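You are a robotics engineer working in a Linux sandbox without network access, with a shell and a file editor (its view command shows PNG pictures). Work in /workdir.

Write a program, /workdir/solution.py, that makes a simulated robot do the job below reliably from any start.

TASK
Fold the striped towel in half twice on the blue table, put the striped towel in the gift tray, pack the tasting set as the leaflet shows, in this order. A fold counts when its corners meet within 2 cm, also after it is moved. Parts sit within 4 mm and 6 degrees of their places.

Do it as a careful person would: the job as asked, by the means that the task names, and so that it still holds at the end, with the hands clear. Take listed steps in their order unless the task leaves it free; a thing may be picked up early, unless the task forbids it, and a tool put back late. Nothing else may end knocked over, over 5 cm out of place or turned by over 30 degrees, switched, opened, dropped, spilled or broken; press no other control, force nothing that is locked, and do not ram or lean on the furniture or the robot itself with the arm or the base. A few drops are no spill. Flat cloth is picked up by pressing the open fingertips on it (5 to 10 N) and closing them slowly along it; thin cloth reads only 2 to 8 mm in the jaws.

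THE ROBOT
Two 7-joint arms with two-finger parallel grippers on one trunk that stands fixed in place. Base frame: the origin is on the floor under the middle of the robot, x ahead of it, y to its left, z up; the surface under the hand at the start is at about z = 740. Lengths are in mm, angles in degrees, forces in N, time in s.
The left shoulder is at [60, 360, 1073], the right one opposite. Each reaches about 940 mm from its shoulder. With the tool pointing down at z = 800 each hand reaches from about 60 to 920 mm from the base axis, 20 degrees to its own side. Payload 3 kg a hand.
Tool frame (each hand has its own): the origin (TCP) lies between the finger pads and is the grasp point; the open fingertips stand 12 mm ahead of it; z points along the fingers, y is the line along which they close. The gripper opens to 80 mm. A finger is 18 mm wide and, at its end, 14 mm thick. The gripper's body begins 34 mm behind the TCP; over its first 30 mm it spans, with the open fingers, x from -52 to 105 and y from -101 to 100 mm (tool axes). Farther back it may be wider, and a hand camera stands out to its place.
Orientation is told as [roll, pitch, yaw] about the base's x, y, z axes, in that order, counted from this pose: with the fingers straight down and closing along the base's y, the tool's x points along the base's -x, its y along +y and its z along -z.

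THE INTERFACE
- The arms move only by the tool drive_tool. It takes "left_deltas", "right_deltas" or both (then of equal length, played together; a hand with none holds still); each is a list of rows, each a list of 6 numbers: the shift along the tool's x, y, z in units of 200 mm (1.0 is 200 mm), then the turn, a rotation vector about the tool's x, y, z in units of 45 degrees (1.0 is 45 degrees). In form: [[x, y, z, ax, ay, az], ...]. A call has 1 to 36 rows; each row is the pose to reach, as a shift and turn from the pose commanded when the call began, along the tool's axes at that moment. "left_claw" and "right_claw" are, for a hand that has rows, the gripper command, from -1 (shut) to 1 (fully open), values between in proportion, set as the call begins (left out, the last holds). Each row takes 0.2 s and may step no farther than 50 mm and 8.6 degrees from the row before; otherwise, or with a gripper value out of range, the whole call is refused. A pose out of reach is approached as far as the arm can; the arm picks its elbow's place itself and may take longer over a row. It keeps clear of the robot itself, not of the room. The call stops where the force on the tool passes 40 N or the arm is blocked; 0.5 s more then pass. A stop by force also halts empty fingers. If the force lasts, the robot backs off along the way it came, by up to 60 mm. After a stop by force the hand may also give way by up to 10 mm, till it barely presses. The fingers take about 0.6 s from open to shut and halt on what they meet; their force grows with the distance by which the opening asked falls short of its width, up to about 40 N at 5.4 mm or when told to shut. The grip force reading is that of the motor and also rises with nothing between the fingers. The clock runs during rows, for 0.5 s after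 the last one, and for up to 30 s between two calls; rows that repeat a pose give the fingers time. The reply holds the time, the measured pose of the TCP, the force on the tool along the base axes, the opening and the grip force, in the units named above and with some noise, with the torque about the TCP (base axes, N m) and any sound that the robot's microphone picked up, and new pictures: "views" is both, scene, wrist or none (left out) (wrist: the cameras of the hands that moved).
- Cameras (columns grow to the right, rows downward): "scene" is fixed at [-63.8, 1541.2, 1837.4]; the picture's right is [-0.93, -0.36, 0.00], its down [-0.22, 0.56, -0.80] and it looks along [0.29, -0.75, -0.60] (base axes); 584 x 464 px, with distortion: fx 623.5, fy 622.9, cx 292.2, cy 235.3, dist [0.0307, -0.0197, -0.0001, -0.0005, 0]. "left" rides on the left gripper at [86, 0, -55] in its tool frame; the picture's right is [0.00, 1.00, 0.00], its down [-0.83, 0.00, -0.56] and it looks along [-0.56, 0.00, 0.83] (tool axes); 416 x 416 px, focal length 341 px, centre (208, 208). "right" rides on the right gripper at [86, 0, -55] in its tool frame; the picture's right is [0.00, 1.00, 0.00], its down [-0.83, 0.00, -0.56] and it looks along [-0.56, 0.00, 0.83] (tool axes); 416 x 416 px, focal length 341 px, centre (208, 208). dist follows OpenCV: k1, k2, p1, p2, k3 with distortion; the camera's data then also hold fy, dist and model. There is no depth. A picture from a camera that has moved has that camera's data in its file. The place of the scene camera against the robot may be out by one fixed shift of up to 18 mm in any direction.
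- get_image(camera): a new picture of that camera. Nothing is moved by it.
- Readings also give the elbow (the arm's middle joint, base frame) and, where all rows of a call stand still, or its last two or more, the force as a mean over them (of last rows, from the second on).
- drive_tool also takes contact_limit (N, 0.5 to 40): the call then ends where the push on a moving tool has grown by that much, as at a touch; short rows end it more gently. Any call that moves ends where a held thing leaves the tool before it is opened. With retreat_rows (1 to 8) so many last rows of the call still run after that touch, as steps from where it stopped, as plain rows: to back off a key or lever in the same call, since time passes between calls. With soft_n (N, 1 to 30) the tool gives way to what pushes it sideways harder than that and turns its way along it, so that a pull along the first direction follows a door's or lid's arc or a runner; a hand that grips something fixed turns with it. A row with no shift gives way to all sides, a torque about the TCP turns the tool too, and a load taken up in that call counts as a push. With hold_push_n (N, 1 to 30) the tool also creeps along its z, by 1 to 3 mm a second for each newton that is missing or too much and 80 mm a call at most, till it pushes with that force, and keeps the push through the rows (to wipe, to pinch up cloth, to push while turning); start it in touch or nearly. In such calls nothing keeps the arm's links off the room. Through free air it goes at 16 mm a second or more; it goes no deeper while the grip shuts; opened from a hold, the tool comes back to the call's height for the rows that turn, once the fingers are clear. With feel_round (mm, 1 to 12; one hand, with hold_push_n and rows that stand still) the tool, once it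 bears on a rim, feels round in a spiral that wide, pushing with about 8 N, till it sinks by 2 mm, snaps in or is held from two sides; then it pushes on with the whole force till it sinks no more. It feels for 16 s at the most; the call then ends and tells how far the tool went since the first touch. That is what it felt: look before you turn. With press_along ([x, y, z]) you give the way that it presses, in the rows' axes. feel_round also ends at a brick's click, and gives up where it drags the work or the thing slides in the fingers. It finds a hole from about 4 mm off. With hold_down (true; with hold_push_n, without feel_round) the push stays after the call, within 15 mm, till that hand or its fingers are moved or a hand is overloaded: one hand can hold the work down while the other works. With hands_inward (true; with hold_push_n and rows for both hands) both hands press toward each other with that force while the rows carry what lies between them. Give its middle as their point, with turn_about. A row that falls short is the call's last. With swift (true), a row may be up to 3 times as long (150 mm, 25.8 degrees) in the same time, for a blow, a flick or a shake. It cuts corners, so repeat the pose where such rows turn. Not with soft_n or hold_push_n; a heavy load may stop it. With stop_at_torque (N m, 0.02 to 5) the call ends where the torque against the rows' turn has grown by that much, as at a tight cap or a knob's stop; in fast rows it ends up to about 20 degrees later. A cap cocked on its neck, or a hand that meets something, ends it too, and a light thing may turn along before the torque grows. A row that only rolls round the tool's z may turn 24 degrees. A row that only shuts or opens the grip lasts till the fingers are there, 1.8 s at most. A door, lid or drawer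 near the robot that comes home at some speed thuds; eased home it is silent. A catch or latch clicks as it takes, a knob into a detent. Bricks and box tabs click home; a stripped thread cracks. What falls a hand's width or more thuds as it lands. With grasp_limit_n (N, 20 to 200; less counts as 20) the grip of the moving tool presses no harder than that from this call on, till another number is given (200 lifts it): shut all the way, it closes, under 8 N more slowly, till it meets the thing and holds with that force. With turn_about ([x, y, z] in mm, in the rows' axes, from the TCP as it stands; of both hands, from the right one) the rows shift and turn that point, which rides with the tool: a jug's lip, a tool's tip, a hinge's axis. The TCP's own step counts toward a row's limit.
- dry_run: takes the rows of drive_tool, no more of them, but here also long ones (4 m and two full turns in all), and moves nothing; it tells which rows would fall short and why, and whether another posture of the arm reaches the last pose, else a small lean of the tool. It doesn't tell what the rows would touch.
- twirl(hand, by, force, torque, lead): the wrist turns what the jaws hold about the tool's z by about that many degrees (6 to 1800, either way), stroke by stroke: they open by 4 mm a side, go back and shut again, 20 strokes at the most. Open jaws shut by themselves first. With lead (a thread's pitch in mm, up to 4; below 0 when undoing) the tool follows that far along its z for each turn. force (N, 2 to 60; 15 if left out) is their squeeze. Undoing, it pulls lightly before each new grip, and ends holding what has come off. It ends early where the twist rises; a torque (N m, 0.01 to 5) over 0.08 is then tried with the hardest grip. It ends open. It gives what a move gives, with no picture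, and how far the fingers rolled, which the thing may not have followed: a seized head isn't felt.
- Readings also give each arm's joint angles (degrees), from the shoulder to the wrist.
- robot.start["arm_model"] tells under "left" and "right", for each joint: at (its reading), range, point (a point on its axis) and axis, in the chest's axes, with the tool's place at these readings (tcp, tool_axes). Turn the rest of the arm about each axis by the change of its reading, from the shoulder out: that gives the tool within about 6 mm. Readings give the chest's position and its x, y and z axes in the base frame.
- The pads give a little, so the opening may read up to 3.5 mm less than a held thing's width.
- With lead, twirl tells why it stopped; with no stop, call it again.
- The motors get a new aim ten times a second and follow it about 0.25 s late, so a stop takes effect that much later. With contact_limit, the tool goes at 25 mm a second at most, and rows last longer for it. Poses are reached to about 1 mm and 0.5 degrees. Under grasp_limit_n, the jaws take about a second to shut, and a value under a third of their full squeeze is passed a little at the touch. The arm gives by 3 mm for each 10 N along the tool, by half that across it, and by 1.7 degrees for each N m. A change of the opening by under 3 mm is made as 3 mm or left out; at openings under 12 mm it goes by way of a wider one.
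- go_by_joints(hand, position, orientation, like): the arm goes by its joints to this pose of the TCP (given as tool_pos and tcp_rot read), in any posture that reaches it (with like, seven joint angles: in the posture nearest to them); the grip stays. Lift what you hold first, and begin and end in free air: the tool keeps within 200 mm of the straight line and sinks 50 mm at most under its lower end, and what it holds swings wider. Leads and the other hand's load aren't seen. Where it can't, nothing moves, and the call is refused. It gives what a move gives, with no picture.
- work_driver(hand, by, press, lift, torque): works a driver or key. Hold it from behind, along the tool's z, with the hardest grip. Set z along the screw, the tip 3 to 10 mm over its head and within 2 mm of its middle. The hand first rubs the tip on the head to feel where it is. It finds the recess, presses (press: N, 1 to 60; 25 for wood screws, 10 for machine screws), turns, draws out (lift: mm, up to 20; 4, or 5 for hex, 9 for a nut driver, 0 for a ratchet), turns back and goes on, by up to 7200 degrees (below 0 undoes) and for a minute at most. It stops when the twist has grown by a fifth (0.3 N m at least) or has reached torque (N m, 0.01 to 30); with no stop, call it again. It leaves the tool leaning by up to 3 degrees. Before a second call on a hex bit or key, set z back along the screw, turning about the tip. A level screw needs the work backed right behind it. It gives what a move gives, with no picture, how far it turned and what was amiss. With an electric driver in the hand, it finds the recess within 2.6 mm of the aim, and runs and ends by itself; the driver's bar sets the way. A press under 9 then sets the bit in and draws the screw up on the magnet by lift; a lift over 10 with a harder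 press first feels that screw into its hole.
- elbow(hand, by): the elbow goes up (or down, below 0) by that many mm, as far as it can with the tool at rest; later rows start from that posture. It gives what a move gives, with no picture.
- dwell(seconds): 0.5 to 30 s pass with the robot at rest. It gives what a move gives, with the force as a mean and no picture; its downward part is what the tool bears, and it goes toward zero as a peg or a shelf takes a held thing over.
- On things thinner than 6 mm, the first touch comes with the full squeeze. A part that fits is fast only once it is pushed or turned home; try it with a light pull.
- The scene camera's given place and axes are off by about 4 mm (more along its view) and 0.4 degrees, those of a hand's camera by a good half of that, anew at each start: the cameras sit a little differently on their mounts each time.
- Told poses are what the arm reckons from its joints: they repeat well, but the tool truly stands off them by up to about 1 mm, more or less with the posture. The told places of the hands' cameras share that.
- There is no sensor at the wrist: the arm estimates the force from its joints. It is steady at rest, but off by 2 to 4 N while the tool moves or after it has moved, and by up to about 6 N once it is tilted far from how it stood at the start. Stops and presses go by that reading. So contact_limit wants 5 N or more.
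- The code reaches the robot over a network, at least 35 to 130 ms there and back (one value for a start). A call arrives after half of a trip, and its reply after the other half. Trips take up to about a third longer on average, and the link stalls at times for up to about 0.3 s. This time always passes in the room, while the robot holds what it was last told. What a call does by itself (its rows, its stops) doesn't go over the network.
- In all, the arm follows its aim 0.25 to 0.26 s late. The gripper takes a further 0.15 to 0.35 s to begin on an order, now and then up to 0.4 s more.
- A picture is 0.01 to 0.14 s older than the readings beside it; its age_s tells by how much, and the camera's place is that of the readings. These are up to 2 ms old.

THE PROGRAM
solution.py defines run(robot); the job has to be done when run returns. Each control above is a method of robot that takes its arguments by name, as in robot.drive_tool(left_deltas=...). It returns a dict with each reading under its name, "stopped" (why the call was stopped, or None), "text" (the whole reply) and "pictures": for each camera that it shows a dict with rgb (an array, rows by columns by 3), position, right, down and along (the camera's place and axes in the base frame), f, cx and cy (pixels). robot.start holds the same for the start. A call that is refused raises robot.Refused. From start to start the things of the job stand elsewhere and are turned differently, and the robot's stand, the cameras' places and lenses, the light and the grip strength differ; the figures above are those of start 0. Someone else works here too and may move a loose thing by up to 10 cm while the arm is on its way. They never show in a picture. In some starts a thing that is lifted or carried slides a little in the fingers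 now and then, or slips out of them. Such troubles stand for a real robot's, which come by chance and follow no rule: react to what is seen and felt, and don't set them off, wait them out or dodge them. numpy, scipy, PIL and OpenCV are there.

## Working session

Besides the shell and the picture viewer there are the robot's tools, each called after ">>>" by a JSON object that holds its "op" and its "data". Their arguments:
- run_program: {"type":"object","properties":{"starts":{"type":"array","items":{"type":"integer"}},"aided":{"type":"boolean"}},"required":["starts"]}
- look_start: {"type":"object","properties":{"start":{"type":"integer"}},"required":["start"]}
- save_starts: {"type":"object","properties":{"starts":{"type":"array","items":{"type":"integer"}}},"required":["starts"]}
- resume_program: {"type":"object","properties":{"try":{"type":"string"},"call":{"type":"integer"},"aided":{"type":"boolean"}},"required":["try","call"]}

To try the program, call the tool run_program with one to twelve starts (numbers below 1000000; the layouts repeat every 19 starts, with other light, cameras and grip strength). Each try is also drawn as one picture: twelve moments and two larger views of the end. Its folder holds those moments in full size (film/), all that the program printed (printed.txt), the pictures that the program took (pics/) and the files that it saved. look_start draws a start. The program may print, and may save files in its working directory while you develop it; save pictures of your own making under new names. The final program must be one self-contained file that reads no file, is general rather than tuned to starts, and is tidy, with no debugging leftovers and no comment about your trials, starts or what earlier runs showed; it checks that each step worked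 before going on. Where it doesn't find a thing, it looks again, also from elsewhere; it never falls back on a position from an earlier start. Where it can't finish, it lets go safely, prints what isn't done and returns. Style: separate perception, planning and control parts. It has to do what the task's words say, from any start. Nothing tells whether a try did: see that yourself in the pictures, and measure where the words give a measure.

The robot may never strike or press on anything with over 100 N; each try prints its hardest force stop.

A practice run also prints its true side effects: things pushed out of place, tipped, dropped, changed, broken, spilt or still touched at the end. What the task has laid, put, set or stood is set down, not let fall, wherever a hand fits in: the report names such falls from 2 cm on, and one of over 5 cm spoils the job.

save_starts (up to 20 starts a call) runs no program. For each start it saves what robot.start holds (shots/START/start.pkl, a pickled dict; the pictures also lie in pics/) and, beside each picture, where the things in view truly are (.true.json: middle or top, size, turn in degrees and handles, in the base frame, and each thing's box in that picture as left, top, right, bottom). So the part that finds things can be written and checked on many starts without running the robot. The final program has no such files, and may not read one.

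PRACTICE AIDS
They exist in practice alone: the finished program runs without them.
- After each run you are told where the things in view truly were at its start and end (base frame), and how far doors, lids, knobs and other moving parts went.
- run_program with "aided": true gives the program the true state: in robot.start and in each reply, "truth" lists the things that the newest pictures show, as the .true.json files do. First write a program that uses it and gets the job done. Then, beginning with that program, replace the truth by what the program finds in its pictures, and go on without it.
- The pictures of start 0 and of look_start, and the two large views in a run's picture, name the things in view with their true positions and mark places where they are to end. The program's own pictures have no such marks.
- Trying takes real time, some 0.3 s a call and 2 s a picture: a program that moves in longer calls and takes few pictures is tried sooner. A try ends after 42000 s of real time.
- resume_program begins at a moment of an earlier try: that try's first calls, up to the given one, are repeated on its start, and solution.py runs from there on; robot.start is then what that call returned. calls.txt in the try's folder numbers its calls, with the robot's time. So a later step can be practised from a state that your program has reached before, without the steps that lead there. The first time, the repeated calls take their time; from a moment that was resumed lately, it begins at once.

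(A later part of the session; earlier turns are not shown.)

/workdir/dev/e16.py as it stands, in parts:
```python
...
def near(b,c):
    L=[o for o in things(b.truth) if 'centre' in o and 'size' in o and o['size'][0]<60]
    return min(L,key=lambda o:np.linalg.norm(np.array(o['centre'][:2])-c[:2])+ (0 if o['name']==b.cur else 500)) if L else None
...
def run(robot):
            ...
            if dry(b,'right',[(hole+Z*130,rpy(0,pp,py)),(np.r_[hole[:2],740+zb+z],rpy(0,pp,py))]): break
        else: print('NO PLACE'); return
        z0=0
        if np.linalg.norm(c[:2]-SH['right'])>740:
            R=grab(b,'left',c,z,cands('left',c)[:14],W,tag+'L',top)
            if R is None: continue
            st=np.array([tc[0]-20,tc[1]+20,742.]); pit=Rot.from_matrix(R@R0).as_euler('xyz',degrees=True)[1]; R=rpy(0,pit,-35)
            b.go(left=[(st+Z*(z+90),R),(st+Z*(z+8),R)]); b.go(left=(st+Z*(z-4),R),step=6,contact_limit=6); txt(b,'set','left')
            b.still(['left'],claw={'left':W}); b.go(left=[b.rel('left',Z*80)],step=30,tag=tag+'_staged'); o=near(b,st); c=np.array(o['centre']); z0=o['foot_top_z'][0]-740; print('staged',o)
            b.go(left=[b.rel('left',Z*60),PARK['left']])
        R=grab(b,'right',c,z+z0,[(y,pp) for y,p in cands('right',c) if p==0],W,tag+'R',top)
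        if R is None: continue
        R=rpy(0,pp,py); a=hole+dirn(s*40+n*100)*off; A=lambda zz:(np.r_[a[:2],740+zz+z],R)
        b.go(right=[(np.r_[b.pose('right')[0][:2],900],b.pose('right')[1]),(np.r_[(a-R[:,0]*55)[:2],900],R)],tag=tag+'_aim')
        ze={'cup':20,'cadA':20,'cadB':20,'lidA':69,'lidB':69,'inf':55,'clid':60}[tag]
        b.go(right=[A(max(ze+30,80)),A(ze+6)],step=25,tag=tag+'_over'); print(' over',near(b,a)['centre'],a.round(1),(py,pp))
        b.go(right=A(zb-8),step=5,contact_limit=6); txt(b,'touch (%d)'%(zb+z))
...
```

>>> {"op": "run_program", "data": {"starts": [0,16,10,9,5,8,7,11,2,13,18,12], "aided": true}}

```text
start 0: the program ran to its end; ended at 353 s after 151 calls; force stops 1, the hardest at 40 N; side effects: none; picture: runs/020_start0/film.png
truly, at the start (base frame, mm): striped towel middle [460.0, 10.0, 741.0], its own corners [[311.0, 206.0, 741.0], [313.0, -188.0, 742.0], [610.0, -187.0, 741.0], [608.0, 208.0, 741.0]], 98% lying open; blue table top [590.0, 10.0, 740.0], turned -90.0 degrees; gift tray top [540.0, -321.0, 745.0], turned 102.0 degrees; gift tray middle [506.0, -328.0, 752.0], turned 102.0 degrees; tea caddy middle [565.0, 345.0, 772.0], turned -120.0 degrees; tea caddy middle [402.0, 289.0, 772.0], turned -98.0 degrees; tasting cup middle [651.0, 464.0, 765.0], turned -124.0 degrees; cup infuser middle [612.0, 256.0, 760.0], turned 102.0 degrees; cup lid middle [485.0, 499.0, 752.0], turned 132.0 degrees; caddy lid middle [407.0, 363.0, 749.0], turned -93.0 degrees; caddy lid middle [309.0, 261.0, 749.0], turned -114.0 degrees; samples carton middle [825.0, -430.0, 805.0], turned -93.0 degrees; leaflet middle [809.0, 57.0, 873.0], turned -92.0 degrees
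truly, at the end (base frame, mm): striped towel middle [469.0, 24.0, 741.0], its own corners [[323.0, 225.0, 741.0], [319.0, -173.0, 742.0], [614.0, -177.0, 741.0], [620.0, 221.0, 741.0]], 99% lying open; gift tray top [539.0, -318.0, 745.0], turned 97.0 degrees; gift tray middle [505.0, -322.0, 752.0], turned 97.0 degrees; tea caddy middle [388.0, -414.0, 780.0], turned -116.0 degrees; tea caddy middle [403.0, 288.0, 772.0], turned -100.0 degrees; tasting cup middle [382.0, -340.0, 770.0], turned -127.0 degrees; cup infuser middle [382.0, -340.0, 781.0], turned 140.0 degrees; cup lid middle [382.0, -357.0, 814.0], turned 138.0 degrees; caddy lid middle [407.0, 363.0, 749.0], turned -93.0 degrees; caddy lid middle [387.0, -441.0, 792.0], turned -105.0 degrees
truly, parts that move: gummed tape dispenser feed button slides from 0 (shut) to 4 (open) mm: -0 at the start, -0 to -0 on the way, -0 at the end

start 16: the program ran to its end; ended at 316 s after 158 calls; force stops 0; side effects: none; picture: runs/020_start16/film.png
truly, at the start (base frame, mm): striped towel middle [438.0, -27.0, 741.0], its own corners [[288.0, 169.0, 741.0], [292.0, -225.0, 742.0], [589.0, -223.0, 741.0], [585.0, 172.0, 741.0]], 100% lying open; gift tray top [476.0, -427.0, 745.0], turned -79.0 degrees; gift tray middle [509.0, -420.0, 752.0], turned -79.0 degrees; tea caddy middle [664.0, 404.0, 772.0], turned -32.0 degrees; tea caddy middle [489.0, 216.0, 772.0], turned -43.0 degrees; tasting cup middle [673.0, 236.0, 765.0], turned -51.0 degrees; cup infuser middle [528.0, 385.0, 760.0], turned 48.0 degrees; cup lid middle [404.0, 392.0, 752.0], turned -111.0 degrees; caddy lid middle [462.0, 305.0, 749.0], turned -88.0 degrees; caddy lid middle [342.0, 279.0, 749.0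], turned -124.0 degrees; leaflet middle [819.0, -40.0, 873.0], turned -90.0 degrees
truly, at the end (base frame, mm): striped towel middle [426.0, -43.0, 741.0], its own corners [[279.0, 157.0, 741.0], [279.0, -241.0, 742.0], [575.0, -239.0, 741.0], [575.0, 152.0, 741.0]], 99% lying open; blue table top [590.0, -40.0, 740.0], turned -90.0 degrees; gift tray top [476.0, -425.0, 745.0], turned -79.0 degrees; gift tray middle [510.0, -418.0, 752.0], turned -79.0 degrees; tea caddy middle [622.0, -327.0, 777.0], turned 7.0 degrees; tea caddy middle [648.0, -460.0, 777.0], turned 29.0 degrees; tasting cup middle [632.0, -395.0, 770.0], turned -23.0 degrees; cup infuser middle [632.0, -396.0, 781.0], turned 67.0 degrees; cup lid middle [632.0, -396.0, 807.0], turned -93.0 degrees; caddy lid middle [622.0, -327.0, 803.0], turned -59.0 degrees; caddy lid middle [648.0, -460.0, 803.0], turned -93.0 degrees; samples carton middle [830.0, -481.0, 805.0], turned -93.0 degrees

start 10: the program ran to its end; ended at 306 s after 172 calls; force stops 0; side effects: none; picture: runs/020_start10/film.png
truly, at the start (base frame, mm): striped towel middle [593.0, 26.0, 741.0], its own corners [[461.0, 234.0, 741.0], [430.0, -159.0, 742.0], [726.0, -183.0, 741.0], [757.0, 211.0, 741.0]], 100% lying open; gift tray top [576.0, -384.0, 745.0], turned -63.0 degrees; gift tray middle [607.0, -369.0, 752.0], turned -63.0 degrees; tea caddy middle [883.0, 359.0, 772.0], turned 12.0 degrees; tea caddy middle [644.0, 496.0, 772.0], turned 168.0 degrees; tasting cup middle [769.0, 434.0, 765.0], turned 79.0 degrees; cup infuser middle [404.0, 291.0, 760.0], turned 53.0 degrees; cup lid middle [418.0, 462.0, 752.0], turned -25.0 degrees; caddy lid middle [620.0, 375.0, 749.0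], turned -79.0 degrees; caddy lid middle [523.0, 284.0, 749.0], turned -108.0 degrees
truly, at the end (base frame, mm): striped towel middle [577.0, 4.0, 741.0], its own corners [[438.0, 208.0, 741.0], [424.0, -188.0, 742.0], [719.0, -196.0, 741.0], [732.0, 194.0, 741.0]], 99% lying open; blue table top [690.0, 10.0, 740.0], turned -90.0 degrees; gift tray top [577.0, -384.0, 745.0], turned -63.0 degrees; gift tray middle [607.0, -369.0, 752.0], turned -63.0 degrees; tea caddy middle [691.0, -253.0, 777.0], turned -110.0 degrees; tea caddy middle [750.0, -369.0, 777.0], turned 16.0 degrees; tasting cup middle [720.0, -311.0, 770.0], turned -63.0 degrees; cup infuser middle [404.0, 291.0, 760.0], turned 53.0 degrees; cup lid middle [720.0, -314.0, 801.0], turned -178.0 degrees; caddy lid middle [707.0, -248.0, 818.0], turned -79.0 degrees; caddy lid middle [750.0, -369.0, 803.0], turned 130.0 degrees; samples carton middle [925.0, -430.0, 805.0], turned -93.0 degrees
truly, parts that move: gummed tape dispenser feed button slides from 0 (shut) to 4 (open) mm: -0 at the start, -0 to -0 on the way, -0 at the end; gummed tape dispenser power switch turns from 0 (shut) to 70 (open) degrees: 70 at the start, 70 to 70 on the way, 70 at the end

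start 9: the program ran to its end; ended at 362 s after 178 calls; force stops 1, the hardest at 40 N; side effects: none; picture: runs/020_start9/film.png
truly, at the start (base frame, mm): striped towel middle [510.0, 10.0, 741.0], its own corners [[361.0, 206.0, 741.0], [363.0, -188.0, 742.0], [660.0, -187.0, 741.0], [658.0, 208.0, 741.0]], 98% lying open; blue table top [640.0, 10.0, 740.0], turned -90.0 degrees; gift tray top [538.0, -367.0, 745.0], turned -87.0 degrees; gift tray middle [572.0, -365.0, 752.0], turned -87.0 degrees; tea caddy middle [562.0, 301.0, 772.0], turned 159.0 degrees; tea caddy middle [667.0, 430.0, 772.0], turned 61.0 degrees; tasting cup middle [654.0, 307.0, 765.0], turned 111.0 degrees; cup infuser middle [372.0, 396.0, 760.0], turned 171.0 degrees; cup lid middle [535.0, 427.0, 752.0], turned 172.0 degrees; caddy lid middle [450.0, 398.0, 749.0], turned -87.0 degrees; caddy lid middle [423.0, 310.0, 749.0], turned -94.0 degrees; leaflet middle [813.0, 10.0, 873.0], turned -100.0 degrees
truly, at the end (base frame, mm): striped towel middle [515.0, 13.0, 741.0], its own corners [[368.0, 213.0, 741.0], [365.0, -183.0, 742.0], [660.0, -189.0, 741.0], [666.0, 210.0, 741.0]], 100% lying open; gift tray top [540.0, -360.0, 745.0], turned -88.0 degrees; gift tray middle [574.0, -359.0, 752.0], turned -88.0 degrees; tea caddy middle [699.0, -287.0, 777.0], turned -161.0 degrees; tea caddy middle [704.0, -422.0, 777.0], turned 69.0 degrees; tasting cup middle [699.0, -356.0, 770.0], turned 131.0 degrees; cup infuser middle [698.0, -356.0, 781.0], turned -178.0 degrees; cup lid middle [697.0, -357.0, 807.0], turned -180.0 degrees; caddy lid middle [701.0, -293.0, 812.0], turned -51.0 degrees; caddy lid middle [702.0, -428.0, 811.0], turned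 -80.0 degrees; samples carton middle [888.0, -430.0, 805.0], turned -92.0 degrees; leaflet middle [813.0, 10.0, 873.0], turned -100.0 degrees
truly, parts that move: gummed tape dispenser feed button slides from 0 (shut) to 4 (open) mm: -0 at the start, -0 to -0 on the way, -0 at the end

start 5: the program ran to its end; ended at 263 s after 158 calls; force stops 1, the hardest at 40 N; side effects: none; picture: runs/020_start5/film.png
truly, at the start (base frame, mm): striped towel middle [474.0, 38.0, 741.0], its own corners [[324.0, 233.0, 741.0], [329.0, -161.0, 742.0], [625.0, -158.0, 741.0], [620.0, 237.0, 741.0]], 100% lying open; blue table top [590.0, 10.0, 740.0], turned -90.0 degrees; gift tray top [464.0, -413.0, 745.0], turned 13.0 degrees; gift tray middle [456.0, -379.0, 752.0], turned 13.0 degrees; tea caddy middle [704.0, 325.0, 772.0], turned 44.0 degrees; tea caddy middle [341.0, 479.0, 772.0], turned 10.0 degrees; tasting cup middle [553.0, 326.0, 765.0], turned -46.0 degrees; cup infuser middle [634.0, 477.0, 760.0], turned -109.0 degrees; cup lid middle [517.0, 471.0, 752.0], turned 14.0 degrees; caddy lid middle [438.0, 369.0, 749.0], turned -83.0 degrees; caddy lid middle [405.0, 253.0, 749.0], turned -80.0 degrees; samples carton middle [825.0, -430.0, 805.0], turned -93.0 degrees; leaflet middle [773.0, -5.0, 873.0], turned -89.0 degrees
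truly, at the end (base frame, mm): striped towel middle [471.0, 33.0, 741.0], its own corners [[322.0, 231.0, 741.0], [325.0, -167.0, 742.0], [622.0, -164.0, 741.0], [616.0, 232.0, 741.0]], 100% lying open; blue table top [590.0, 10.0, 740.0], turned -90.0 degrees; gift tray top [465.0, -409.0, 745.0], turned 13.0 degrees; gift tray middle [457.0, -376.0, 752.0], turned 13.0 degrees; tea caddy middle [364.0, -267.0, 777.0], turned -33.0 degrees; tea caddy middle [492.0, -236.0, 777.0], turned -86.0 degrees; tasting cup middle [520.0, 396.0, 765.0], turned -45.0 degrees; cup infuser middle [416.0, -90.0, 764.0], turned -103.0 degrees; cup lid middle [526.0, 474.0, 752.0], turned 15.0 degrees; caddy lid middle [363.0, -268.0, 804.0], turned -155.0 degrees; caddy lid middle [486.0, -237.0, 812.0], turned -124.0 degrees; samples carton middle [825.0, -430.0, 805.0], turned -93.0 degrees
truly, parts that move: gummed tape dispenser feed button slides from 0 (shut) to 4 (open) mm: -0 at the start, -0 to -0 on the way, -0 at the end

start 8: the program ran to its end; ended at 356 s after 168 calls; force stops 1, the hardest at 40 N; side effects: none; picture: runs/020_start8/film.png
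truly, at the start (base frame, mm): striped towel middle [477.0, 18.0, 741.0], its own corners [[335.0, 219.0, 741.0], [324.0, -175.0, 742.0], [620.0, -184.0, 741.0], [632.0, 211.0, 741.0]], 100% lying open; blue table top [640.0, 10.0, 740.0], turned -90.0 degrees; gift tray top [589.0, -349.0, 745.0], turned 161.0 degrees; gift tray middle [578.0, -381.0, 752.0], turned 161.0 degrees; tea caddy middle [467.0, 522.0, 772.0], turned -82.0 degrees; tea caddy middle [739.0, 451.0, 772.0], turned 6.0 degrees; tasting cup middle [534.0, 423.0, 765.0], turned 84.0 degrees; cup infuser middle [724.0, 305.0, 760.0], turned 120.0 degrees; cup lid middle [366.0, 265.0, 752.0], turned -17.0 degrees; caddy lid middle [410.0, 359.0, 749.0], turned -104.0 degrees; caddy lid middle [563.0, 264.0, 749.0], turned -72.0 degrees; leaflet middle [864.0, 36.0, 873.0], turned -93.0 degrees; samples carton middle [875.0, -430.0, 805.0], turned -93.0 degrees
truly, at the end (base frame, mm): striped towel middle [477.0, 27.0, 741.0], its own corners [[335.0, 230.0, 741.0], [323.0, -165.0, 742.0], [618.0, -178.0, 741.0], [632.0, 220.0, 741.0]], 100% lying open; blue table top [640.0, 10.0, 740.0], turned -90.0 degrees; gift tray top [591.0, -348.0, 745.0], turned 160.0 degrees; gift tray middle [580.0, -380.0, 752.0], turned 160.0 degrees; tea caddy middle [600.0, -519.0, 777.0], turned 159.0 degrees; tea caddy middle [475.0, -478.0, 777.0], turned -98.0 degrees; tasting cup middle [537.0, -500.0, 770.0], turned -25.0 degrees; cup infuser middle [537.0, -500.0, 781.0], turned 26.0 degrees; cup lid middle [536.0, -500.0, 807.0], turned -100.0 degrees; caddy lid middle [600.0, -519.0, 803.0], turned 157.0 degrees; caddy lid middle [475.0, -478.0, 803.0], turned -159.0 degrees; samples carton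 middle [875.0, -430.0, 805.0], turned -93.0 degrees

start 7: the program ran to its end; ended at 309 s after 156 calls; force stops 0; side effects: none; picture: runs/020_start7/film.png
truly, at the start (base frame, mm): striped towel middle [510.0, -40.0, 741.0], its own corners [[361.0, 156.0, 741.0], [363.0, -238.0, 742.0], [660.0, -237.0, 741.0], [658.0, 158.0, 741.0]], 98% lying open; blue table top [640.0, -40.0, 740.0], turned -90.0 degrees; gift tray top [487.0, -449.0, 745.0], turned -3.0 degrees; gift tray middle [489.0, -415.0, 752.0], turned -3.0 degrees; tea caddy middle [756.0, 238.0, 772.0], turned 131.0 degrees; tea caddy middle [406.0, 446.0, 772.0], turned 97.0 degrees; tasting cup middle [369.0, 287.0, 765.0], turned -177.0 degrees; cup infuser middle [614.0, 253.0, 760.0], turned 91.0 degrees; cup lid middle [839.0, 297.0, 752.0], turned -2.0 degrees; caddy lid middle [505.0, 349.0, 749.0], turned -94.0 degrees; caddy lid middle [455.0, 197.0, 749.0], turned -71.0 degrees; leaflet middle [857.0, -83.0, 873.0], turned -86.0 degrees; samples carton middle [875.0, -480.0, 805.0], turned -93.0 degrees
truly, at the end (base frame, mm): striped towel middle [515.0, -26.0, 741.0], its own corners [[364.0, 172.0, 741.0], [369.0, -226.0, 742.0], [666.0, -224.0, 741.0], [661.0, 174.0, 741.0]], 99% lying open; blue table top [640.0, -40.0, 740.0], turned -90.0 degrees; gift tray top [500.0, -447.0, 745.0], turned -5.0 degrees; gift tray middle [503.0, -413.0, 752.0], turned -5.0 degrees; tea caddy middle [448.0, -280.0, 777.0], turned -101.0 degrees; tea caddy middle [592.0, -292.0, 780.0], turned 21.0 degrees; tasting cup middle [369.0, 287.0, 765.0], turned -177.0 degrees; cup infuser middle [512.0, -288.0, 771.0], turned 54.0 degrees; cup lid middle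 [490.0, -285.0, 813.0], turned -78.0 degrees; caddy lid middle [376.0, -293.0, 749.0], turned 24.0 degrees; caddy lid middle [538.0, -286.0, 786.0], turned -72.0 degrees; samples carton middle [875.0, -480.0, 805.0], turned -93.0 degrees

start 11: the program ran to its end; ended at 139 s after 93 calls; force stops 0; side effects: none; picture: runs/020_start11/film.png
truly, at the start (base frame, mm): striped towel middle [450.0, 78.0, 741.0], its own corners [[311.0, 282.0, 741.0], [293.0, -112.0, 742.0], [589.0, -126.0, 741.0], [608.0, 268.0, 741.0]], 99% lying open; blue table top [590.0, 60.0, 740.0], turned -90.0 degrees; gift tray top [465.0, -369.0, 745.0], turned 44.0 degrees; gift tray middle [441.0, -345.0, 752.0], turned 44.0 degrees; tea caddy middle [546.0, 452.0, 772.0], turned 1.0 degrees; tea caddy middle [662.0, 378.0, 772.0], turned 50.0 degrees; tasting cup middle [488.0, 353.0, 765.0], turned -84.0 degrees; cup infuser middle [306.0, 402.0, 760.0], turned -2.0 degrees; cup lid middle [645.0, 553.0, 752.0], turned 75.0 degrees; caddy lid middle [389.0, 412.0, 749.0], turned -80.0 degrees; caddy lid middle [394.0, 333.0, 749.0], turned -91.0 degrees; leaflet middle [797.0, 105.0, 873.0], turned -84.0 degrees
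truly, at the end (base frame, mm): striped towel middle [450.0, 78.0, 741.0], its own corners [[311.0, 283.0, 741.0], [293.0, -112.0, 742.0], [589.0, -126.0, 741.0], [608.0, 269.0, 741.0]], 100% lying open; blue table top [590.0, 60.0, 740.0], turned -90.0 degrees; gift tray top [465.0, -369.0, 745.0], turned 44.0 degrees; gift tray middle [441.0, -345.0, 752.0], turned 44.0 degrees; tea caddy middle [305.0, -302.0, 777.0], turned 124.0 degrees; tea caddy middle [402.0, -209.0, 777.0], turned 140.0 degrees; tasting cup middle [356.0, -254.0, 770.0], turned -123.0 degrees; cup infuser middle [306.0, 402.0, 760.0], turned -2.0 degrees; cup lid middle [645.0, 553.0, 752.0], turned 75.0 degrees; caddy lid middle [389.0, 412.0, 749.0], turned -80.0 degrees; caddy lid middle [394.0, 333.0, 749.0], turned -91.0 degrees

start 2: the program ran to its end; ended at 363 s after 178 calls; force stops 3, the hardest at 46 N; side effects: none; picture: runs/020_start2/film.png
truly, at the start (base frame, mm): striped towel middle [543.0, 77.0, 741.0], its own corners [[394.0, 273.0, 741.0], [397.0, -121.0, 742.0], [693.0, -119.0, 741.0], [690.0, 275.0, 741.0]], 98% lying open; blue table top [690.0, 60.0, 740.0], turned -90.0 degrees; gift tray top [589.0, -308.0, 745.0], turned 82.0 degrees; gift tray middle [555.0, -304.0, 752.0], turned 82.0 degrees; tea caddy middle [617.0, 555.0, 772.0], turned 28.0 degrees; tea caddy middle [761.0, 228.0, 772.0], turned 46.0 degrees; tasting cup middle [635.0, 384.0, 765.0], turned 33.0 degrees; cup infuser middle [739.0, 389.0, 760.0], turned -13.0 degrees; cup lid middle [530.0, 530.0, 752.0], turned -148.0 degrees; caddy lid middle [540.0, 430.0, 749.0], turned -70.0 degrees; caddy lid middle [517.0, 330.0, 749.0], turned -98.0 degrees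; leaflet middle [921.0, 46.0, 873.0], turned -89.0 degrees
truly, at the end (base frame, mm): striped towel middle [547.0, 80.0, 741.0], its own corners [[409.0, 286.0, 741.0], [394.0, -111.0, 742.0], [689.0, -121.0, 741.0], [703.0, 267.0, 741.0]], 98% lying open; blue table top [690.0, 60.0, 740.0], turned -90.0 degrees; gift tray top [589.0, -313.0, 745.0], turned 83.0 degrees; gift tray middle [556.0, -309.0, 752.0], turned 83.0 degrees; tea caddy middle [424.0, -359.0, 777.0], turned 9.0 degrees; tea caddy middle [429.0, -216.0, 780.0], turned 51.0 degrees; tasting cup middle [430.0, -292.0, 770.0], turned 37.0 degrees; cup infuser middle [430.0, -291.0, 781.0], turned -12.0 degrees; cup lid middle [431.0, -290.0, 807.0], turned -168.0 degrees; caddy lid middle [426.0, -355.0, 811.0], turned -85.0 degrees; caddy lid middle [403.0, -150.0, 749.0], turned 170.0 degrees
truly, parts that move: gummed tape dispenser power switch turns from 0 (shut) to 70 (open) degrees: 70 at the start, 70 to 70 on the way, 70 at the end

start 13: the program ran to its end; ended at 316 s after 164 calls; force stops 2, the hardest at 40 N; side effects: none; picture: runs/020_start13/film.png
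truly, at the start (base frame, mm): striped towel middle [568.0, -116.0, 741.0], its own corners [[406.0, 70.0, 741.0], [435.0, -323.0, 742.0], [731.0, -303.0, 741.0], [703.0, 91.0, 741.0]], 100% lying open; blue table top [740.0, -140.0, 740.0], turned -90.0 degrees; gift tray top [648.0, -535.0, 745.0], turned -111.0 degrees; gift tray middle [680.0, -547.0, 752.0], turned -111.0 degrees; tea caddy middle [592.0, 201.0, 772.0], turned -10.0 degrees; tea caddy middle [754.0, 178.0, 772.0], turned -64.0 degrees; tasting cup middle [800.0, -34.0, 765.0], turned -99.0 degrees; cup infuser middle [726.0, 319.0, 760.0], turned -164.0 degrees; cup lid middle [572.0, 332.0, 752.0], turned 77.0 degrees; caddy lid middle [479.0, 208.0, 749.0], turned -81.0 degrees; caddy lid middle [513.0, 123.0, 749.0], turned -99.0 degrees; gummed tape dispenser feed button middle [739.0, 705.0, 885.0], slid to -0.0 (shut 0.0, open 4.0); gummed tape dispenser power switch middle [738.0, 790.0, 900.0], turned to 70.0 degrees (shut 0.0, open 70.0)
truly, at the end (base frame, mm): striped towel middle [568.0, -116.0, 741.0], its own corners [[406.0, 71.0, 741.0], [435.0, -323.0, 742.0], [731.0, -303.0, 741.0], [703.0, 92.0, 741.0]], 100% lying open; blue table top [740.0, -140.0, 740.0], turned -90.0 degrees; gift tray top [652.0, -536.0, 745.0], turned -112.0 degrees; gift tray middle [684.0, -549.0, 752.0], turned -112.0 degrees; tea caddy middle [821.0, -536.0, 777.0], turned 57.0 degrees; tea caddy middle [774.0, -658.0, 777.0], turned -38.0 degrees; tasting cup middle [799.0, -595.0, 770.0], turned -67.0 degrees; cup infuser middle [799.0, -594.0, 781.0], turned -156.0 degrees; cup lid middle [798.0, -593.0, 807.0], turned 85.0 degrees; caddy lid middle [750.0, -514.0, 754.0], turned -131.0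 degrees; caddy lid middle [773.0, -622.0, 785.0], turned -22.0 degrees; samples carton middle [1002.0, -585.0, 805.0], turned -94.0 degrees
truly, parts that move: gummed tape dispenser feed button slides from 0 (shut) to 4 (open) mm: -0 at the start, -0 to -0 on the way, -0 at the end; gummed tape dispenser power switch turns from 0 (shut) to 70 (open) degrees: 70 at the start, 70 to 70 on the way, 70 at the end

start 18: the program ran to its end; ended at 367 s after 174 calls; force stops 0; side effects: none; picture: runs/020_start18/film.png
truly, at the start (base frame, mm): striped towel middle [610.0, 60.0, 741.0], its own corners [[461.0, 256.0, 741.0], [463.0, -138.0, 742.0], [760.0, -137.0, 741.0], [758.0, 258.0, 741.0]], 98% lying open; blue table top [740.0, 60.0, 740.0], turned -90.0 degrees; gift tray top [692.0, -295.0, 745.0], turned 108.0 degrees; gift tray middle [660.0, -305.0, 752.0], turned 108.0 degrees; tea caddy middle [858.0, 423.0, 772.0], turned -173.0 degrees; tea caddy middle [800.0, 193.0, 772.0], turned 83.0 degrees; tasting cup middle [650.0, 299.0, 765.0], turned -114.0 degrees; cup infuser middle [762.0, 489.0, 760.0], turned 31.0 degrees; cup lid middle [611.0, 561.0, 752.0], turned -25.0 degrees; caddy lid middle [664.0, 439.0, 749.0], turned -86.0 degrees; caddy lid middle [560.0, 330.0, 749.0], turned -90.0 degrees; leaflet middle [951.0, 76.0, 873.0], turned -87.0 degrees
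truly, at the end (base frame, mm): striped towel middle [602.0, 36.0, 741.0], its own corners [[445.0, 227.0, 741.0], [466.0, -168.0, 742.0], [761.0, -153.0, 741.0], [739.0, 241.0, 741.0]], 99% lying open; gift tray top [690.0, -295.0, 745.0], turned 108.0 degrees; gift tray middle [658.0, -306.0, 752.0], turned 108.0 degrees; tea caddy middle [563.0, -408.0, 784.0], turned -150.0 degrees; tea caddy middle [519.0, -281.0, 783.0], turned 121.0 degrees; tasting cup middle [537.0, -346.0, 770.0], turned -70.0 degrees; cup infuser middle [811.0, 448.0, 760.0], turned 29.0 degrees; cup lid middle [539.0, -346.0, 801.0], turned -12.0 degrees; caddy lid middle [577.0, -411.0, 817.0], turned -59.0 degrees; caddy lid middle [599.0, -284.0, 754.0], turned -118.0 degrees
truly, parts that move: gummed tape dispenser feed button slides from 0 (shut) to 4 (open) mm: -0 at the start, -0 to -0 on the way, -0 at the end

start 12: the program ran to its end; ended at 352 s after 163 calls; force stops 2, the hardest at 40 N; side effects: none; picture: runs/020_start12/film.png
truly, at the start (base frame, mm): striped towel middle [510.0, -40.0, 741.0], its own corners [[361.0, 156.0, 741.0], [363.0, -238.0, 742.0], [660.0, -237.0, 741.0], [658.0, 158.0, 741.0]], 98% lying open; gift tray top [459.0, -408.0, 745.0], turned -177.0 degrees; gift tray middle [460.0, -442.0, 752.0], turned -177.0 degrees; tea caddy middle [604.0, 422.0, 772.0], turned -31.0 degrees; tea caddy middle [659.0, 204.0, 772.0], turned 99.0 degrees; tasting cup middle [695.0, 324.0, 765.0], turned -172.0 degrees; cup infuser middle [354.0, 463.0, 760.0], turned 32.0 degrees; cup lid middle [553.0, 200.0, 752.0], turned -127.0 degrees; caddy lid middle [444.0, 305.0, 749.0], turned -89.0 degrees; caddy lid middle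 [393.0, 209.0, 749.0], turned -94.0 degrees; samples carton middle [875.0, -480.0, 805.0], turned -93.0 degrees; leaflet middle [844.0, -25.0, 873.0], turned -93.0 degrees
truly, at the end (base frame, mm): striped towel middle [515.0, -33.0, 741.0], its own corners [[366.0, 165.0, 741.0], [367.0, -230.0, 742.0], [661.0, -233.0, 741.0], [664.0, 165.0, 741.0]], 100% lying open; blue table top [640.0, -40.0, 740.0], turned -90.0 degrees; gift tray middle [452.0, -446.0, 752.0], turned -179.0 degrees; tea caddy middle [522.0, -573.0, 777.0], turned -101.0 degrees; tea caddy middle [377.0, -565.0, 781.0], turned 67.0 degrees; tasting cup middle [455.0, -574.0, 770.0], turned 125.0 degrees; cup infuser middle [366.0, 404.0, 760.0], turned 32.0 degrees; cup lid middle [463.0, -570.0, 805.0], turned 175.0 degrees; caddy lid middle [522.0, -573.0, 803.0], turned -163.0 degrees; caddy lid middle [418.0, -564.0, 785.0], turned -106.0 degrees; samples carton middle [875.0, -480.0, 805.0], turned -93.0 degrees
```

```bash
cd /workdir; for s in 16 8; do sed -E "s/\{'name': '[a-z ]*', //; s/'size': \[[^]]*\], //; s/'box': \[[^]]*\]//; s/np.float64//g; s/'foot_top_z'/ft/; s/'centre'/c/; s/'yaw': [-0-9.]*, //" runs/020_start$s/log.txt | grep -v "^staged" | cut -c1-260; done
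```

```text
start 16 0
cal 101 True
cal 11 True
cal -69 True
cupL left (-11, 0) gap 50.0 c: [673.0, 237.0, 855.0], 'tilt': 0, ft: [830.0, 880.0]}
STOPPED stopped in row 2 (left hand): the force on the tool changed by as much as was asked; the c [[418.1, -6.8, 782.7]]
  set z 42.7 [418.1  -6.8] F [0.4, 1.0, 2.1] gap 50.0 | left joints allow a turn about the tool's z of: [260.0, -150.0] stopped in row 2 (left hand): the force on the tool changed by as much as was asked; the commanded pose now lies on the row's line, as far a
cupR right (45, 0) gap 50.8 c: [419.0, -8.0, 856.0], 'tilt': 0, ft: [831.0, 881.0]}
 over [631.0, -396.0, 792.0] [ 631.7 -396.1  760. ] (101, 0)
STOPPED stopped in row 4 (right hand): the force on the tool changed by as much as was asked; the  [[631.4, -395.7, 796.0]]
  touch (47) z 56.0 [ 631.4 -395.7] F [3.3, -0.2, -0.6] gap 50.8 | right joints allow a turn about the tool's z of: [260.0, -140.0] stopped in row 4 (right hand): the force on the tool changed by as much as was asked; the commanded pose now lies on the row's l
STOPPED stopped in row 3 (right hand): it sank and bears again, or is held from two sides; the com [[632.2, -394.7, 786.2]]
  feel z 46.2 [ 632.2 -394.7] F [1.9, -1.1, 0.2] gap 50.8 | right joints allow a turn about the tool's z of: [260.0, -140.0] the right tool went since the first touch: [0.3, 0.7, -9.4] stopped in row 3 (right hand): it sank and bears again, or is held from two
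 DONE [632.0, -395.0, 770.0] 0 [745.0, 795.0] [ 631.7 -396.1  760. ]
cadAL left (4, 0) gap 49.6 c: [664.0, 405.0, 862.0], 'tilt': 0, ft: [829.0, 894.0]}
STOPPED stopped in row 3 (left hand): the force on the tool changed by as much as was asked; the c [[419.5, -6.6, 792.4]]
  set z 52.4 [419.5  -6.6] F [0.3, 0.3, 2.2] gap 49.6 | left joints allow a turn about the tool's z of: [260.0, -150.0] stopped in row 3 (left hand): the force on the tool changed by as much as was asked; the commanded pose now lies on the row's line, as far a
cadAR right (45, 0) gap 50.0 c: [419.0, -6.0, 863.0], 'tilt': 0, ft: [831.0, 895.0]}
 over [619.0, -329.0, 798.0] [ 619.3 -332.3  760. ] (101, 0)
STOPPED stopped in row 6 (right hand): the force on the tool changed by as much as was asked; the  [[619.4, -333.3, 797.1]]
  touch (57) z 57.1 [ 619.4 -333.3] F [2.1, 0.6, -0.7] gap 50.0 | right joints allow a turn about the tool's z of: [260.0, -150.0] stopped in row 6 (right hand): the force on the tool changed by as much as was asked; the commanded pose now lies on the row's li
  feel z 56.9 [ 620.3 -332.9] F [-0.3, -0.1, 9.9] gap 50.0 | right joints allow a turn about the tool's z of: [260.0, -150.0]
 DONE [620.0, -332.0, 777.0] 0 [745.0, 809.0] [ 619.3 -332.3  760. ]
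cadBR right (53, 0) gap 49.8 c: [489.0, 216.0, 862.0], 'tilt': 0, ft: [830.0, 895.0]}
 over [644.0, -458.0, 798.0] [ 644.1 -460.   760. ] (101, 0)
STOPPED stopped in row 6 (right hand): the force on the tool changed by as much as was asked; the  [[644.1, -459.6, 796.8]]
  touch (57) z 56.8 [ 644.1 -459.6] F [2.4, 0.1, 0.4] gap 49.8 | right joints allow a turn about the tool's z of: [260.0, -140.0] stopped in row 6 (right hand): the force on the tool changed by as much as was asked; the commanded pose now lies on the row's lin
  feel z 56.7 [ 644.4 -459.7] F [-1.2, 0.3, 9.3] gap 49.8 | right joints allow a turn about the tool's z of: [260.0, -140.0]
 DONE [644.0, -459.0, 777.0] 0 [745.0, 809.0] [ 644.1 -460.   760. ]
lidAL left (-8, 0) gap 52.5 c: [461.0, 305.0, 838.0], 'tilt': 0, ft: [829.0, 847.0]}
STOPPED stopped in row 2 (left hand): the force on the tool changed by as much as was asked; the c [[418.8, -6.7, 756.4]]
  set z 16.4 [418.8  -6.7] F [0.3, 0.6, 2.9] gap 52.5 | left joints allow a turn about the tool's z of: [260.0, -150.0] stopped in row 2 (left hand): the force on the tool changed by as much as was asked; the commanded pose now lies on the row's line, as far a
lidAR right (45, 0) gap 53.0 c: [420.0, -5.0, 840.0], 'tilt': 0, ft: [831.0, 849.0]}
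 over [619.0, -332.0, 825.0] [ 619.3 -332.3  760. ] (101, 0)
STOPPED stopped in row 7 (right hand): the force on the tool changed by as much as was asked; the  [[620.1, -332.3, 810.1]]
  touch (68) z 70.1 [ 620.1 -332.3] F [1.7, -1.0, 0.2] gap 53.0 | right joints allow a turn about the tool's z of: [260.0, -100.0] stopped in row 7 (right hand): the force on the tool changed by as much as was asked; the commanded pose now lies on the row's li
  feel z 68.3 [ 623.9 -329.5] F [-0.5, -0.3, 8.0] gap 53.0 | right joints allow a turn about the tool's z of: [260.0, -100.0] the right tool went since the first touch: [3.6, 3.0, -1.4]
 DONE [623.0, -329.0, 804.0] 0 [795.0, 813.0] [ 619.3 -332.3  760. ]
STOPPED stopped in row 4 (right hand): the force on the tool changed by as much as was asked; the  [[619.8, -332.9, 825.6]]
  top z 85.6 [ 619.8 -332.9] F [2.0, -0.7, 0.6] gap 20.1 | right joints allow a turn about the tool's z of: [260.0, -100.0] stopped in row 4 (right hand): the force on the tool changed by as much as was asked; the commanded pose now lies on the row's line, as 
  press z 83.7 [ 620.  -333.2] F [-5.5, -1.8, 30.6] gap 20.1 | right joints allow a turn about the tool's z of: [260.0, -100.0] heard: snap
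 PRESSED [623.0, -329.0, 803.0] 0 [794.0, 812.0]
SHORT ['right hand out of reach, approached as far as the arm can: row 18 (row 18: the arm would meet the other arm; short by 28.0 mm and 3.0 degrees)'] [([341.8, 250.7, 905.6], [-64, -56, 114, 94, 56, 67, -28])]
lidBR right (66, 0) gap 52.9 c: [342.0, 278.0, 839.0], 'tilt': 0, ft: [830.0, 848.0]}
SHORT ['right hand out of reach, approached as far as the arm can: row 2 (row 2: the arm would meet the other arm; short by 24.0 mm and 0.0 degrees)'] [([342.4, 277.9, 875.9], [-68, -61, 117, 87, 57, 67, -28])]
 over [645.0, -459.0, 822.0] [ 644.1 -460.   760. ] (101, 0)
STOPPED stopped in row 6 (right hand): the force on the tool changed by as much as was asked; the  [[645.0, -459.4, 810.7]]
  touch (68) z 70.7 [ 645.  -459.4] F [3.7, -0.6, 0.7] gap 52.4 | right joints allow a turn about the tool's z of: [270.0, -80.0] stopped in row 6 (right hand): the force on the tool changed by as much as was asked; the commanded pose now lies on the row's lin
  feel z 70.9 [ 641.7 -462.6] F [6.9, 0.6, 6.7] gap 52.4 | right joints allow a turn about the tool's z of: [270.0, -80.0] the right tool went since the first touch: [-3.3, -3.7, 0.5]
 DONE [646.0, -460.0, 804.0] 0 [795.0, 813.0] [ 644.1 -460.   760. ]
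STOPPED stopped in row 4 (right hand): the force on the tool changed by as much as was asked; the  [[644.1, -460.1, 825.1]]
  top z 85.1 [ 644.1 -460.1] F [2.4, -0.4, -1.5] gap 20.4 | right joints allow a turn about the tool's z of: [270.0, -80.0] heard: snap stopped in row 4 (right hand): the force on the tool changed by as much as was asked; the commanded pose now lies on the row
  press z 83.8 [ 645.9 -460.6] F [-1.7, 0.8, 29.5] gap 20.6 | right joints allow a turn about the tool's z of: [270.0, -80.0]
 PRESSED [648.0, -460.0, 803.0] 0 [794.0, 812.0]
infL left (3, 0) gap 51.9 c: [528.0, 386.0, 850.0], 'tilt': 0, ft: [830.0, 870.0]}
STOPPED stopped in row 3 (left hand): the force on the tool changed by as much as was asked; the c [[418.3, -6.9, 785.4]]
  set z 45.4 [418.3  -6.9] F [-0.1, 1.0, 2.0] gap 51.9 | left joints allow a turn about the tool's z of: [260.0, -140.0] stopped in row 3 (left hand): the force on the tool changed by as much as was asked; the commanded pose now lies on the row's line, as far 
infR right (45, 0) gap 53.2 c: [420.0, -8.0, 851.0], 'tilt': 0, ft: [831.0, 872.0]}
 over [632.0, -395.0, 821.0] [ 631.7 -396.1  760. ] (101, 0)
STOPPED stopped in row 11 (right hand): the force on the tool changed by as much as was asked; the [[632.1, -396.3, 805.5]]
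  touch (63) z 65.5 [ 632.1 -396.3] F [1.3, 0.4, -0.1] gap 53.2 | right joints allow a turn about the tool's z of: [260.0, -90.0] stopped in row 11 (right hand): the force on the tool changed by as much as was asked; the commanded pose now lies on the row's li
  feel z 65.3 [ 631.9 -396.1] F [0.7, -0.8, 7.7] gap 53.2 | right joints allow a turn about the tool's z of: [260.0, -90.0]
 DONE [632.0, -396.0, 781.0] 0 [761.0, 801.0] [ 631.7 -396.1  760. ]
clidL left (5, 0) gap 16.5 c: [404.0, 393.0, 843.0], 'tilt': 0, ft: [830.0, 855.0]}
STOPPED stopped in row 3 (left hand): the force on the tool changed by as much as was asked; the c [[418.3, -7.8, 764.4]]
  set z 24.4 [418.3  -7.8] F [-0.8, 0.2, 0.0] gap 16.5 | left joints allow a turn about the tool's z of: [260.0, -130.0] stopped in row 3 (left hand): the force on the tool changed by as much as was asked; the commanded pose now lies on the row's line, as far 
clidR right (44, 0) gap 16.3 c: [418.0, -9.0, 844.0], 'tilt': 1, ft: [831.0, 857.0]}
 over [632.0, -397.0, 818.0] [ 631.7 -396.1  760. ] (101, 0)
STOPPED stopped in row 5 (right hand): the force on the tool changed by as much as was asked; the  [[632.0, -396.4, 817.9]]
  touch (75) z 77.9 [ 632.  -396.4] F [2.7, -0.5, 0.6] gap 16.3 | right joints allow a turn about the tool's z of: [260.0, -60.0] stopped in row 5 (right hand): the force on the tool changed by as much as was asked; the commanded pose now lies on the row's lin
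  feel z 77.7 [ 631.6 -396.2] F [2.1, -0.3, 7.9] gap 16.3 | right joints allow a turn about the tool's z of: [260.0, -60.0]
 DONE [632.0, -396.0, 807.0] 0 [794.0, 819.0] [ 631.7 -396.1  760. ]
start 8 2
cal -19 True
cal 71 True
cal 161 True
cupL left (8, 0) gap 49.2 c: [535.0, 422.0, 855.0], 'tilt': 0, ft: [830.0, 880.0]}
STOPPED stopped in row 2 (left hand): the force on the tool changed by as much as was asked; the c [[456.8, 38.4, 782.5]]
  set z 42.5 [456.8  38.4] F [-0.3, 0.9, 0.7] gap 49.2 | left joints allow a turn about the tool's z of: [260.0, -160.0] stopped in row 2 (left hand): the force on the tool changed by as much as was asked; the commanded pose now lies on the row's line, as far 
cupR right (45, 0) gap 50.8 c: [457.0, 38.0, 856.0], 'tilt': 0, ft: [831.0, 881.0]}
 over [540.0, -500.0, 791.0] [ 538.8 -500.5  760. ] (-19, 0)
STOPPED stopped in row 4 (right hand): the force on the tool changed by as much as was asked; the  [[539.3, -500.3, 797.2]]
  touch (47) z 57.2 [ 539.3 -500.3] F [1.6, 0.5, -0.9] gap 50.8 | right joints allow a turn about the tool's z of: [160.0, -250.0] stopped in row 4 (right hand): the force on the tool changed by as much as was asked; the commanded pose now lies on the row's li
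  feel z 42.7 [ 540.5 -506.1] F [4.0, 3.3, 7.0] gap 50.5 | right joints allow a turn about the tool's z of: [160.0, -250.0] the right tool went since the first touch: [1.3, -5.6, -4.0]
 DONE [540.0, -507.0, 770.0] 0 [745.0, 795.0] [ 537.3 -499.2  760. ]
cadAL left (22, 0) gap 48.2 c: [467.0, 523.0, 861.0], 'tilt': 0, ft: [829.0, 893.0]}
STOPPED stopped in row 3 (left hand): the force on the tool changed by as much as was asked; the c [[458.1, 38.0, 793.7]]
  set z 53.7 [458.1  38. ] F [-1.2, 0.3, 1.1] gap 48.2 | left joints allow a turn about the tool's z of: [260.0, -160.0] stopped in row 3 (left hand): the force on the tool changed by as much as was asked; the commanded pose now lies on the row's line, as far 
cadAR right (45, 0) gap 49.7 c: [459.0, 36.0, 863.0], 'tilt': 1, ft: [831.0, 896.0]}
 over [599.0, -518.0, 797.0] [ 599.8 -518.6  760. ] (-19, 0)
STOPPED stopped in row 4 (right hand): the force on the tool changed by as much as was asked; the  [[600.6, -518.0, 810.4]]
  touch (57) z 70.4 [ 600.6 -518. ] F [0.4, -0.1, 0.1] gap 49.6 | right joints allow a turn about the tool's z of: [150.0, -250.0] stopped in row 4 (right hand): the force on the tool changed by as much as was asked; the commanded pose now lies on the row's li
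STOPPED stopped in row 3 (right hand): it sank and bears again, or is held from two sides; the com [[600.5, -522.2, 795.3]]
  feel z 55.3 [ 600.5 -522.2] F [0.1, 0.3, 0.6] gap 49.4 | right joints allow a turn about the tool's z of: [150.0, -250.0] the right tool went since the first touch: [-0.1, -3.7, -14.9] stopped in row 3 (right hand): it sank and bears again, or is held from t
 DONE [600.0, -522.0, 777.0] 0 [745.0, 809.0] [ 598.8 -520.4  760. ]
cadBL left (8, 0) gap 49.9 c: [740.0, 450.0, 862.0], 'tilt': 0, ft: [830.0, 894.0]}
STOPPED stopped in row 3 (left hand): the force on the tool changed by as much as was asked; the c [[457.2, 38.5, 792.3]]
  set z 52.3 [457.2  38.5] F [0.2, 0.8, -1.0] gap 49.9 | left joints allow a turn about the tool's z of: [260.0, -160.0] stopped in row 3 (left hand): the force on the tool changed by as much as was asked; the commanded pose now lies on the row's line, as far 
cadBR right (45, 0) gap 49.6 c: [458.0, 38.0, 863.0], 'tilt': 0, ft: [831.0, 895.0]}
 over [475.0, -478.0, 799.0] [ 474.  -477.3  760. ] (-19, 0)
STOPPED stopped in row 6 (right hand): the force on the tool changed by as much as was asked; the  [[474.3, -477.7, 796.5]]
  touch (57) z 56.5 [ 474.3 -477.7] F [0.3, 0.7, -1.1] gap 49.4 | right joints allow a turn about the tool's z of: [160.0, -260.0] stopped in row 6 (right hand): the force on the tool changed by as much as was asked; the commanded pose now lies on the row's li
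  feel z 56.5 [ 474.6 -477.8] F [-1.8, 0.4, 8.4] gap 49.4 | right joints allow a turn about the tool's z of: [160.0, -260.0]
 DONE [475.0, -478.0, 777.0] 0 [745.0, 809.0] [ 475.8 -478.   760. ]
lidAL left (0, 0) gap 52.3 c: [410.0, 359.0, 840.0], 'tilt': 0, ft: [830.0, 849.0]}
STOPPED stopped in row 2 (left hand): the force on the tool changed by as much as was asked; the c [[457.5, 38.0, 757.2]]
  set z 17.2 [457.5  38. ] F [-1.7, -0.1, -0.2] gap 52.3 | left joints allow a turn about the tool's z of: [260.0, -160.0] stopped in row 2 (left hand): the force on the tool changed by as much as was asked; the commanded pose now lies on the row's line, as fa
lidAR right (45, 0) gap 53.5 c: [458.0, 36.0, 840.0], 'tilt': 0, ft: [831.0, 849.0]}
 over [597.0, -523.0, 824.0] [ 598.4 -522.3  760. ] (-19, 0)
STOPPED stopped in row 4 (right hand): the force on the tool changed by as much as was asked; the  [[599.2, -522.4, 823.3]]
  touch (68) z 83.3 [ 599.2 -522.4] F [0.5, 1.9, -0.8] gap 53.5 | right joints allow a turn about the tool's z of: [150.0, -250.0] stopped in row 4 (right hand): the force on the tool changed by as much as was asked; the commanded pose now lies on the row's li
STOPPED stopped in row 3 (right hand): it sank and bears again, or is held from two sides; the com [[599.9, -518.5, 806.9]]
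  feel z 66.9 [ 599.9 -518.5] F [0.5, 0.1, 3.8] gap 53.5 | right joints allow a turn about the tool's z of: [150.0, -250.0] the right tool went since the first touch: [0.7, 4.0, -2.9] heard: snap stopped in row 3 (right hand): it sank and bears again, or is he
 DONE [599.0, -519.0, 803.0] 0 [794.0, 812.0] [ 598.8 -520.4  760. ]
STOPPED stopped in row 4 (right hand): the force on the tool changed by as much as was asked; the  [[599.0, -521.1, 824.5]]
  top z 84.5 [ 599.  -521.1] F [1.3, 1.5, -0.4] gap 20.2 | right joints allow a turn about the tool's z of: [150.0, -250.0] stopped in row 4 (right hand): the force on the tool changed by as much as was asked; the commanded pose now lies on the row's line, as 
  press z 83.8 [ 601.2 -521.5] F [-2.9, 1.8, 30.9] gap 20.4 | right joints allow a turn about the tool's z of: [150.0, -250.0]
 PRESSED [599.0, -519.0, 803.0] 0 [794.0, 812.0]
lidBL left (-11, 0) gap 53.5 c: [562.0, 264.0, 839.0], 'tilt': 0, ft: [830.0, 848.0]}
STOPPED stopped in row 3 (left hand): the force on the tool changed by as much as was asked; the c [[457.8, 37.5, 755.6]]
  set z 15.6 [457.8  37.5] F [0.8, -0.4, 1.5] gap 53.5 | left joints allow a turn about the tool's z of: [260.0, -160.0] stopped in row 3 (left hand): the force on the tool changed by as much as was asked; the commanded pose now lies on the row's line, as far 
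lidBR right (45, 0) gap 53.0 c: [457.0, 36.0, 840.0], 'tilt': 0, ft: [831.0, 849.0]}
 over [477.0, -478.0, 823.0] [ 477.8 -478.   760. ] (-19, 0)
STOPPED stopped in row 3 (right hand): the force on the tool changed by as much as was asked; the  [[477.7, -477.4, 824.8]]
  touch (68) z 84.8 [ 477.7 -477.4] F [0.7, 0.6, -0.6] gap 52.8 | right joints allow a turn about the tool's z of: [160.0, -260.0] stopped in row 3 (right hand): the force on the tool changed by as much as was asked; the commanded pose now lies on the row's li
STOPPED stopped in row 3 (right hand): it sank and bears again, or is held from two sides; the com [[474.7, -479.3, 807.4]]
  feel z 67.4 [ 474.7 -479.3] F [0.6, 1.2, 1.5] gap 52.7 | right joints allow a turn about the tool's z of: [160.0, -260.0] the right tool went since the first touch: [-3.5, -1.6, -17.0] heard: snap stopped in row 3 (right hand): it sank and bears again, or is
 DONE [474.0, -478.0, 803.0] 0 [794.0, 812.0] [ 475.8 -478.   760. ]
STOPPED stopped in row 4 (right hand): the force on the tool changed by as much as was asked; the  [[477.1, -477.9, 824.4]]
  top z 84.4 [ 477.1 -477.9] F [1.3, -0.2, -0.6] gap 19.7 | right joints allow a turn about the tool's z of: [160.0, -260.0] stopped in row 4 (right hand): the force on the tool changed by as much as was asked; the commanded pose now lies on the row's line, as
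  press z 83.6 [ 478.9 -478.4] F [-2.5, 0.9, 29.3] gap 19.7 | right joints allow a turn about the tool's z of: [160.0, -260.0]
 PRESSED [475.0, -478.0, 803.0] 0 [794.0, 812.0]
infL left (-5, 0) gap 53.0 c: [723.0, 305.0, 849.0], 'tilt': 0, ft: [829.0, 870.0]}
STOPPED stopped in row 2 (left hand): the force on the tool changed by as much as was asked; the c [[458.3, 38.0, 785.4]]
  set z 45.4 [458.3  38. ] F [0.0, 0.8, -0.2] gap 53.0 | left joints allow a turn about the tool's z of: [260.0, -160.0] stopped in row 2 (left hand): the force on the tool changed by as much as was asked; the commanded pose now lies on the row's line, as far 
infR right (45, 0) gap 51.8 c: [457.0, 37.0, 851.0], 'tilt': 0, ft: [831.0, 871.0]}
 over [537.0, -498.0, 821.0] [ 537.  -497.2  760. ] (-19, 0)
STOPPED stopped in row 10 (right hand): the force on the tool changed by as much as was asked; the [[536.9, -498.3, 807.4]]
  touch (63) z 67.4 [ 536.9 -498.3] F [1.6, 0.0, 2.0] gap 51.8 | right joints allow a turn about the tool's z of: [160.0, -250.0] stopped in row 10 (right hand): the force on the tool changed by as much as was asked; the commanded pose now lies on the row's li
  feel z 67.1 [ 537.  -498.2] F [0.3, 1.1, 8.8] gap 51.8 | right joints allow a turn about the tool's z of: [160.0, -250.0]
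 DONE [537.0, -499.0, 781.0] 0 [761.0, 801.0] [ 537.3 -499.2  760. ]
SHORT ['right hand out of reach, approached as far as the arm can: row 18 (row 18: the arm would meet the other arm; short by 10.0 mm and 1.0 degrees)'] [([367.0, 255.2, 903.5], [41, 37, 26, 93, -19, 53, 12])]
STOPPED stopped in row 6 (right hand): the force on the tool passed its limit at 40 N (the reading [[366.3, 264.4, 763.8]]
clidR right (64, 0) gap 16.4 c: [366.0, 265.0, 842.0], 'tilt': 0, ft: [829.0, 854.0]}
SHORT ['right hand out of reach, approached as far as the arm can: row 2 (row 2: the arm would meet the other arm; short by 9.0 mm and 0.0 degrees)'] [([365.5, 265.0, 890.9], [43, 40, 25, 90, -19, 53, 11])]
 over [535.0, -502.0, 819.0] [ 535.4 -499.9  760. ] (-19, 0)
STOPPED stopped in row 5 (right hand): the force on the tool changed by as much as was asked; the  [[535.3, -500.1, 817.5]]
  touch (75) z 77.5 [ 535.3 -500.1] F [-0.1, 0.9, 0.4] gap 16.4 | right joints allow a turn about the tool's z of: [160.0, -250.0] stops so far: 1, the hardest at 40 N stopped in row 5 (right hand): the force on the tool changed by as much as was asked; the co
  feel z 77.4 [ 535.6 -499.8] F [-1.3, 0.8, 8.9] gap 16.4 | right joints allow a turn about the tool's z of: [160.0, -250.0] stops so far: 1, the hardest at 40 N
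 DONE [536.0, -500.0, 807.0] 0 [794.0, 819.0] [ 537.3 -499.2  760. ]
```

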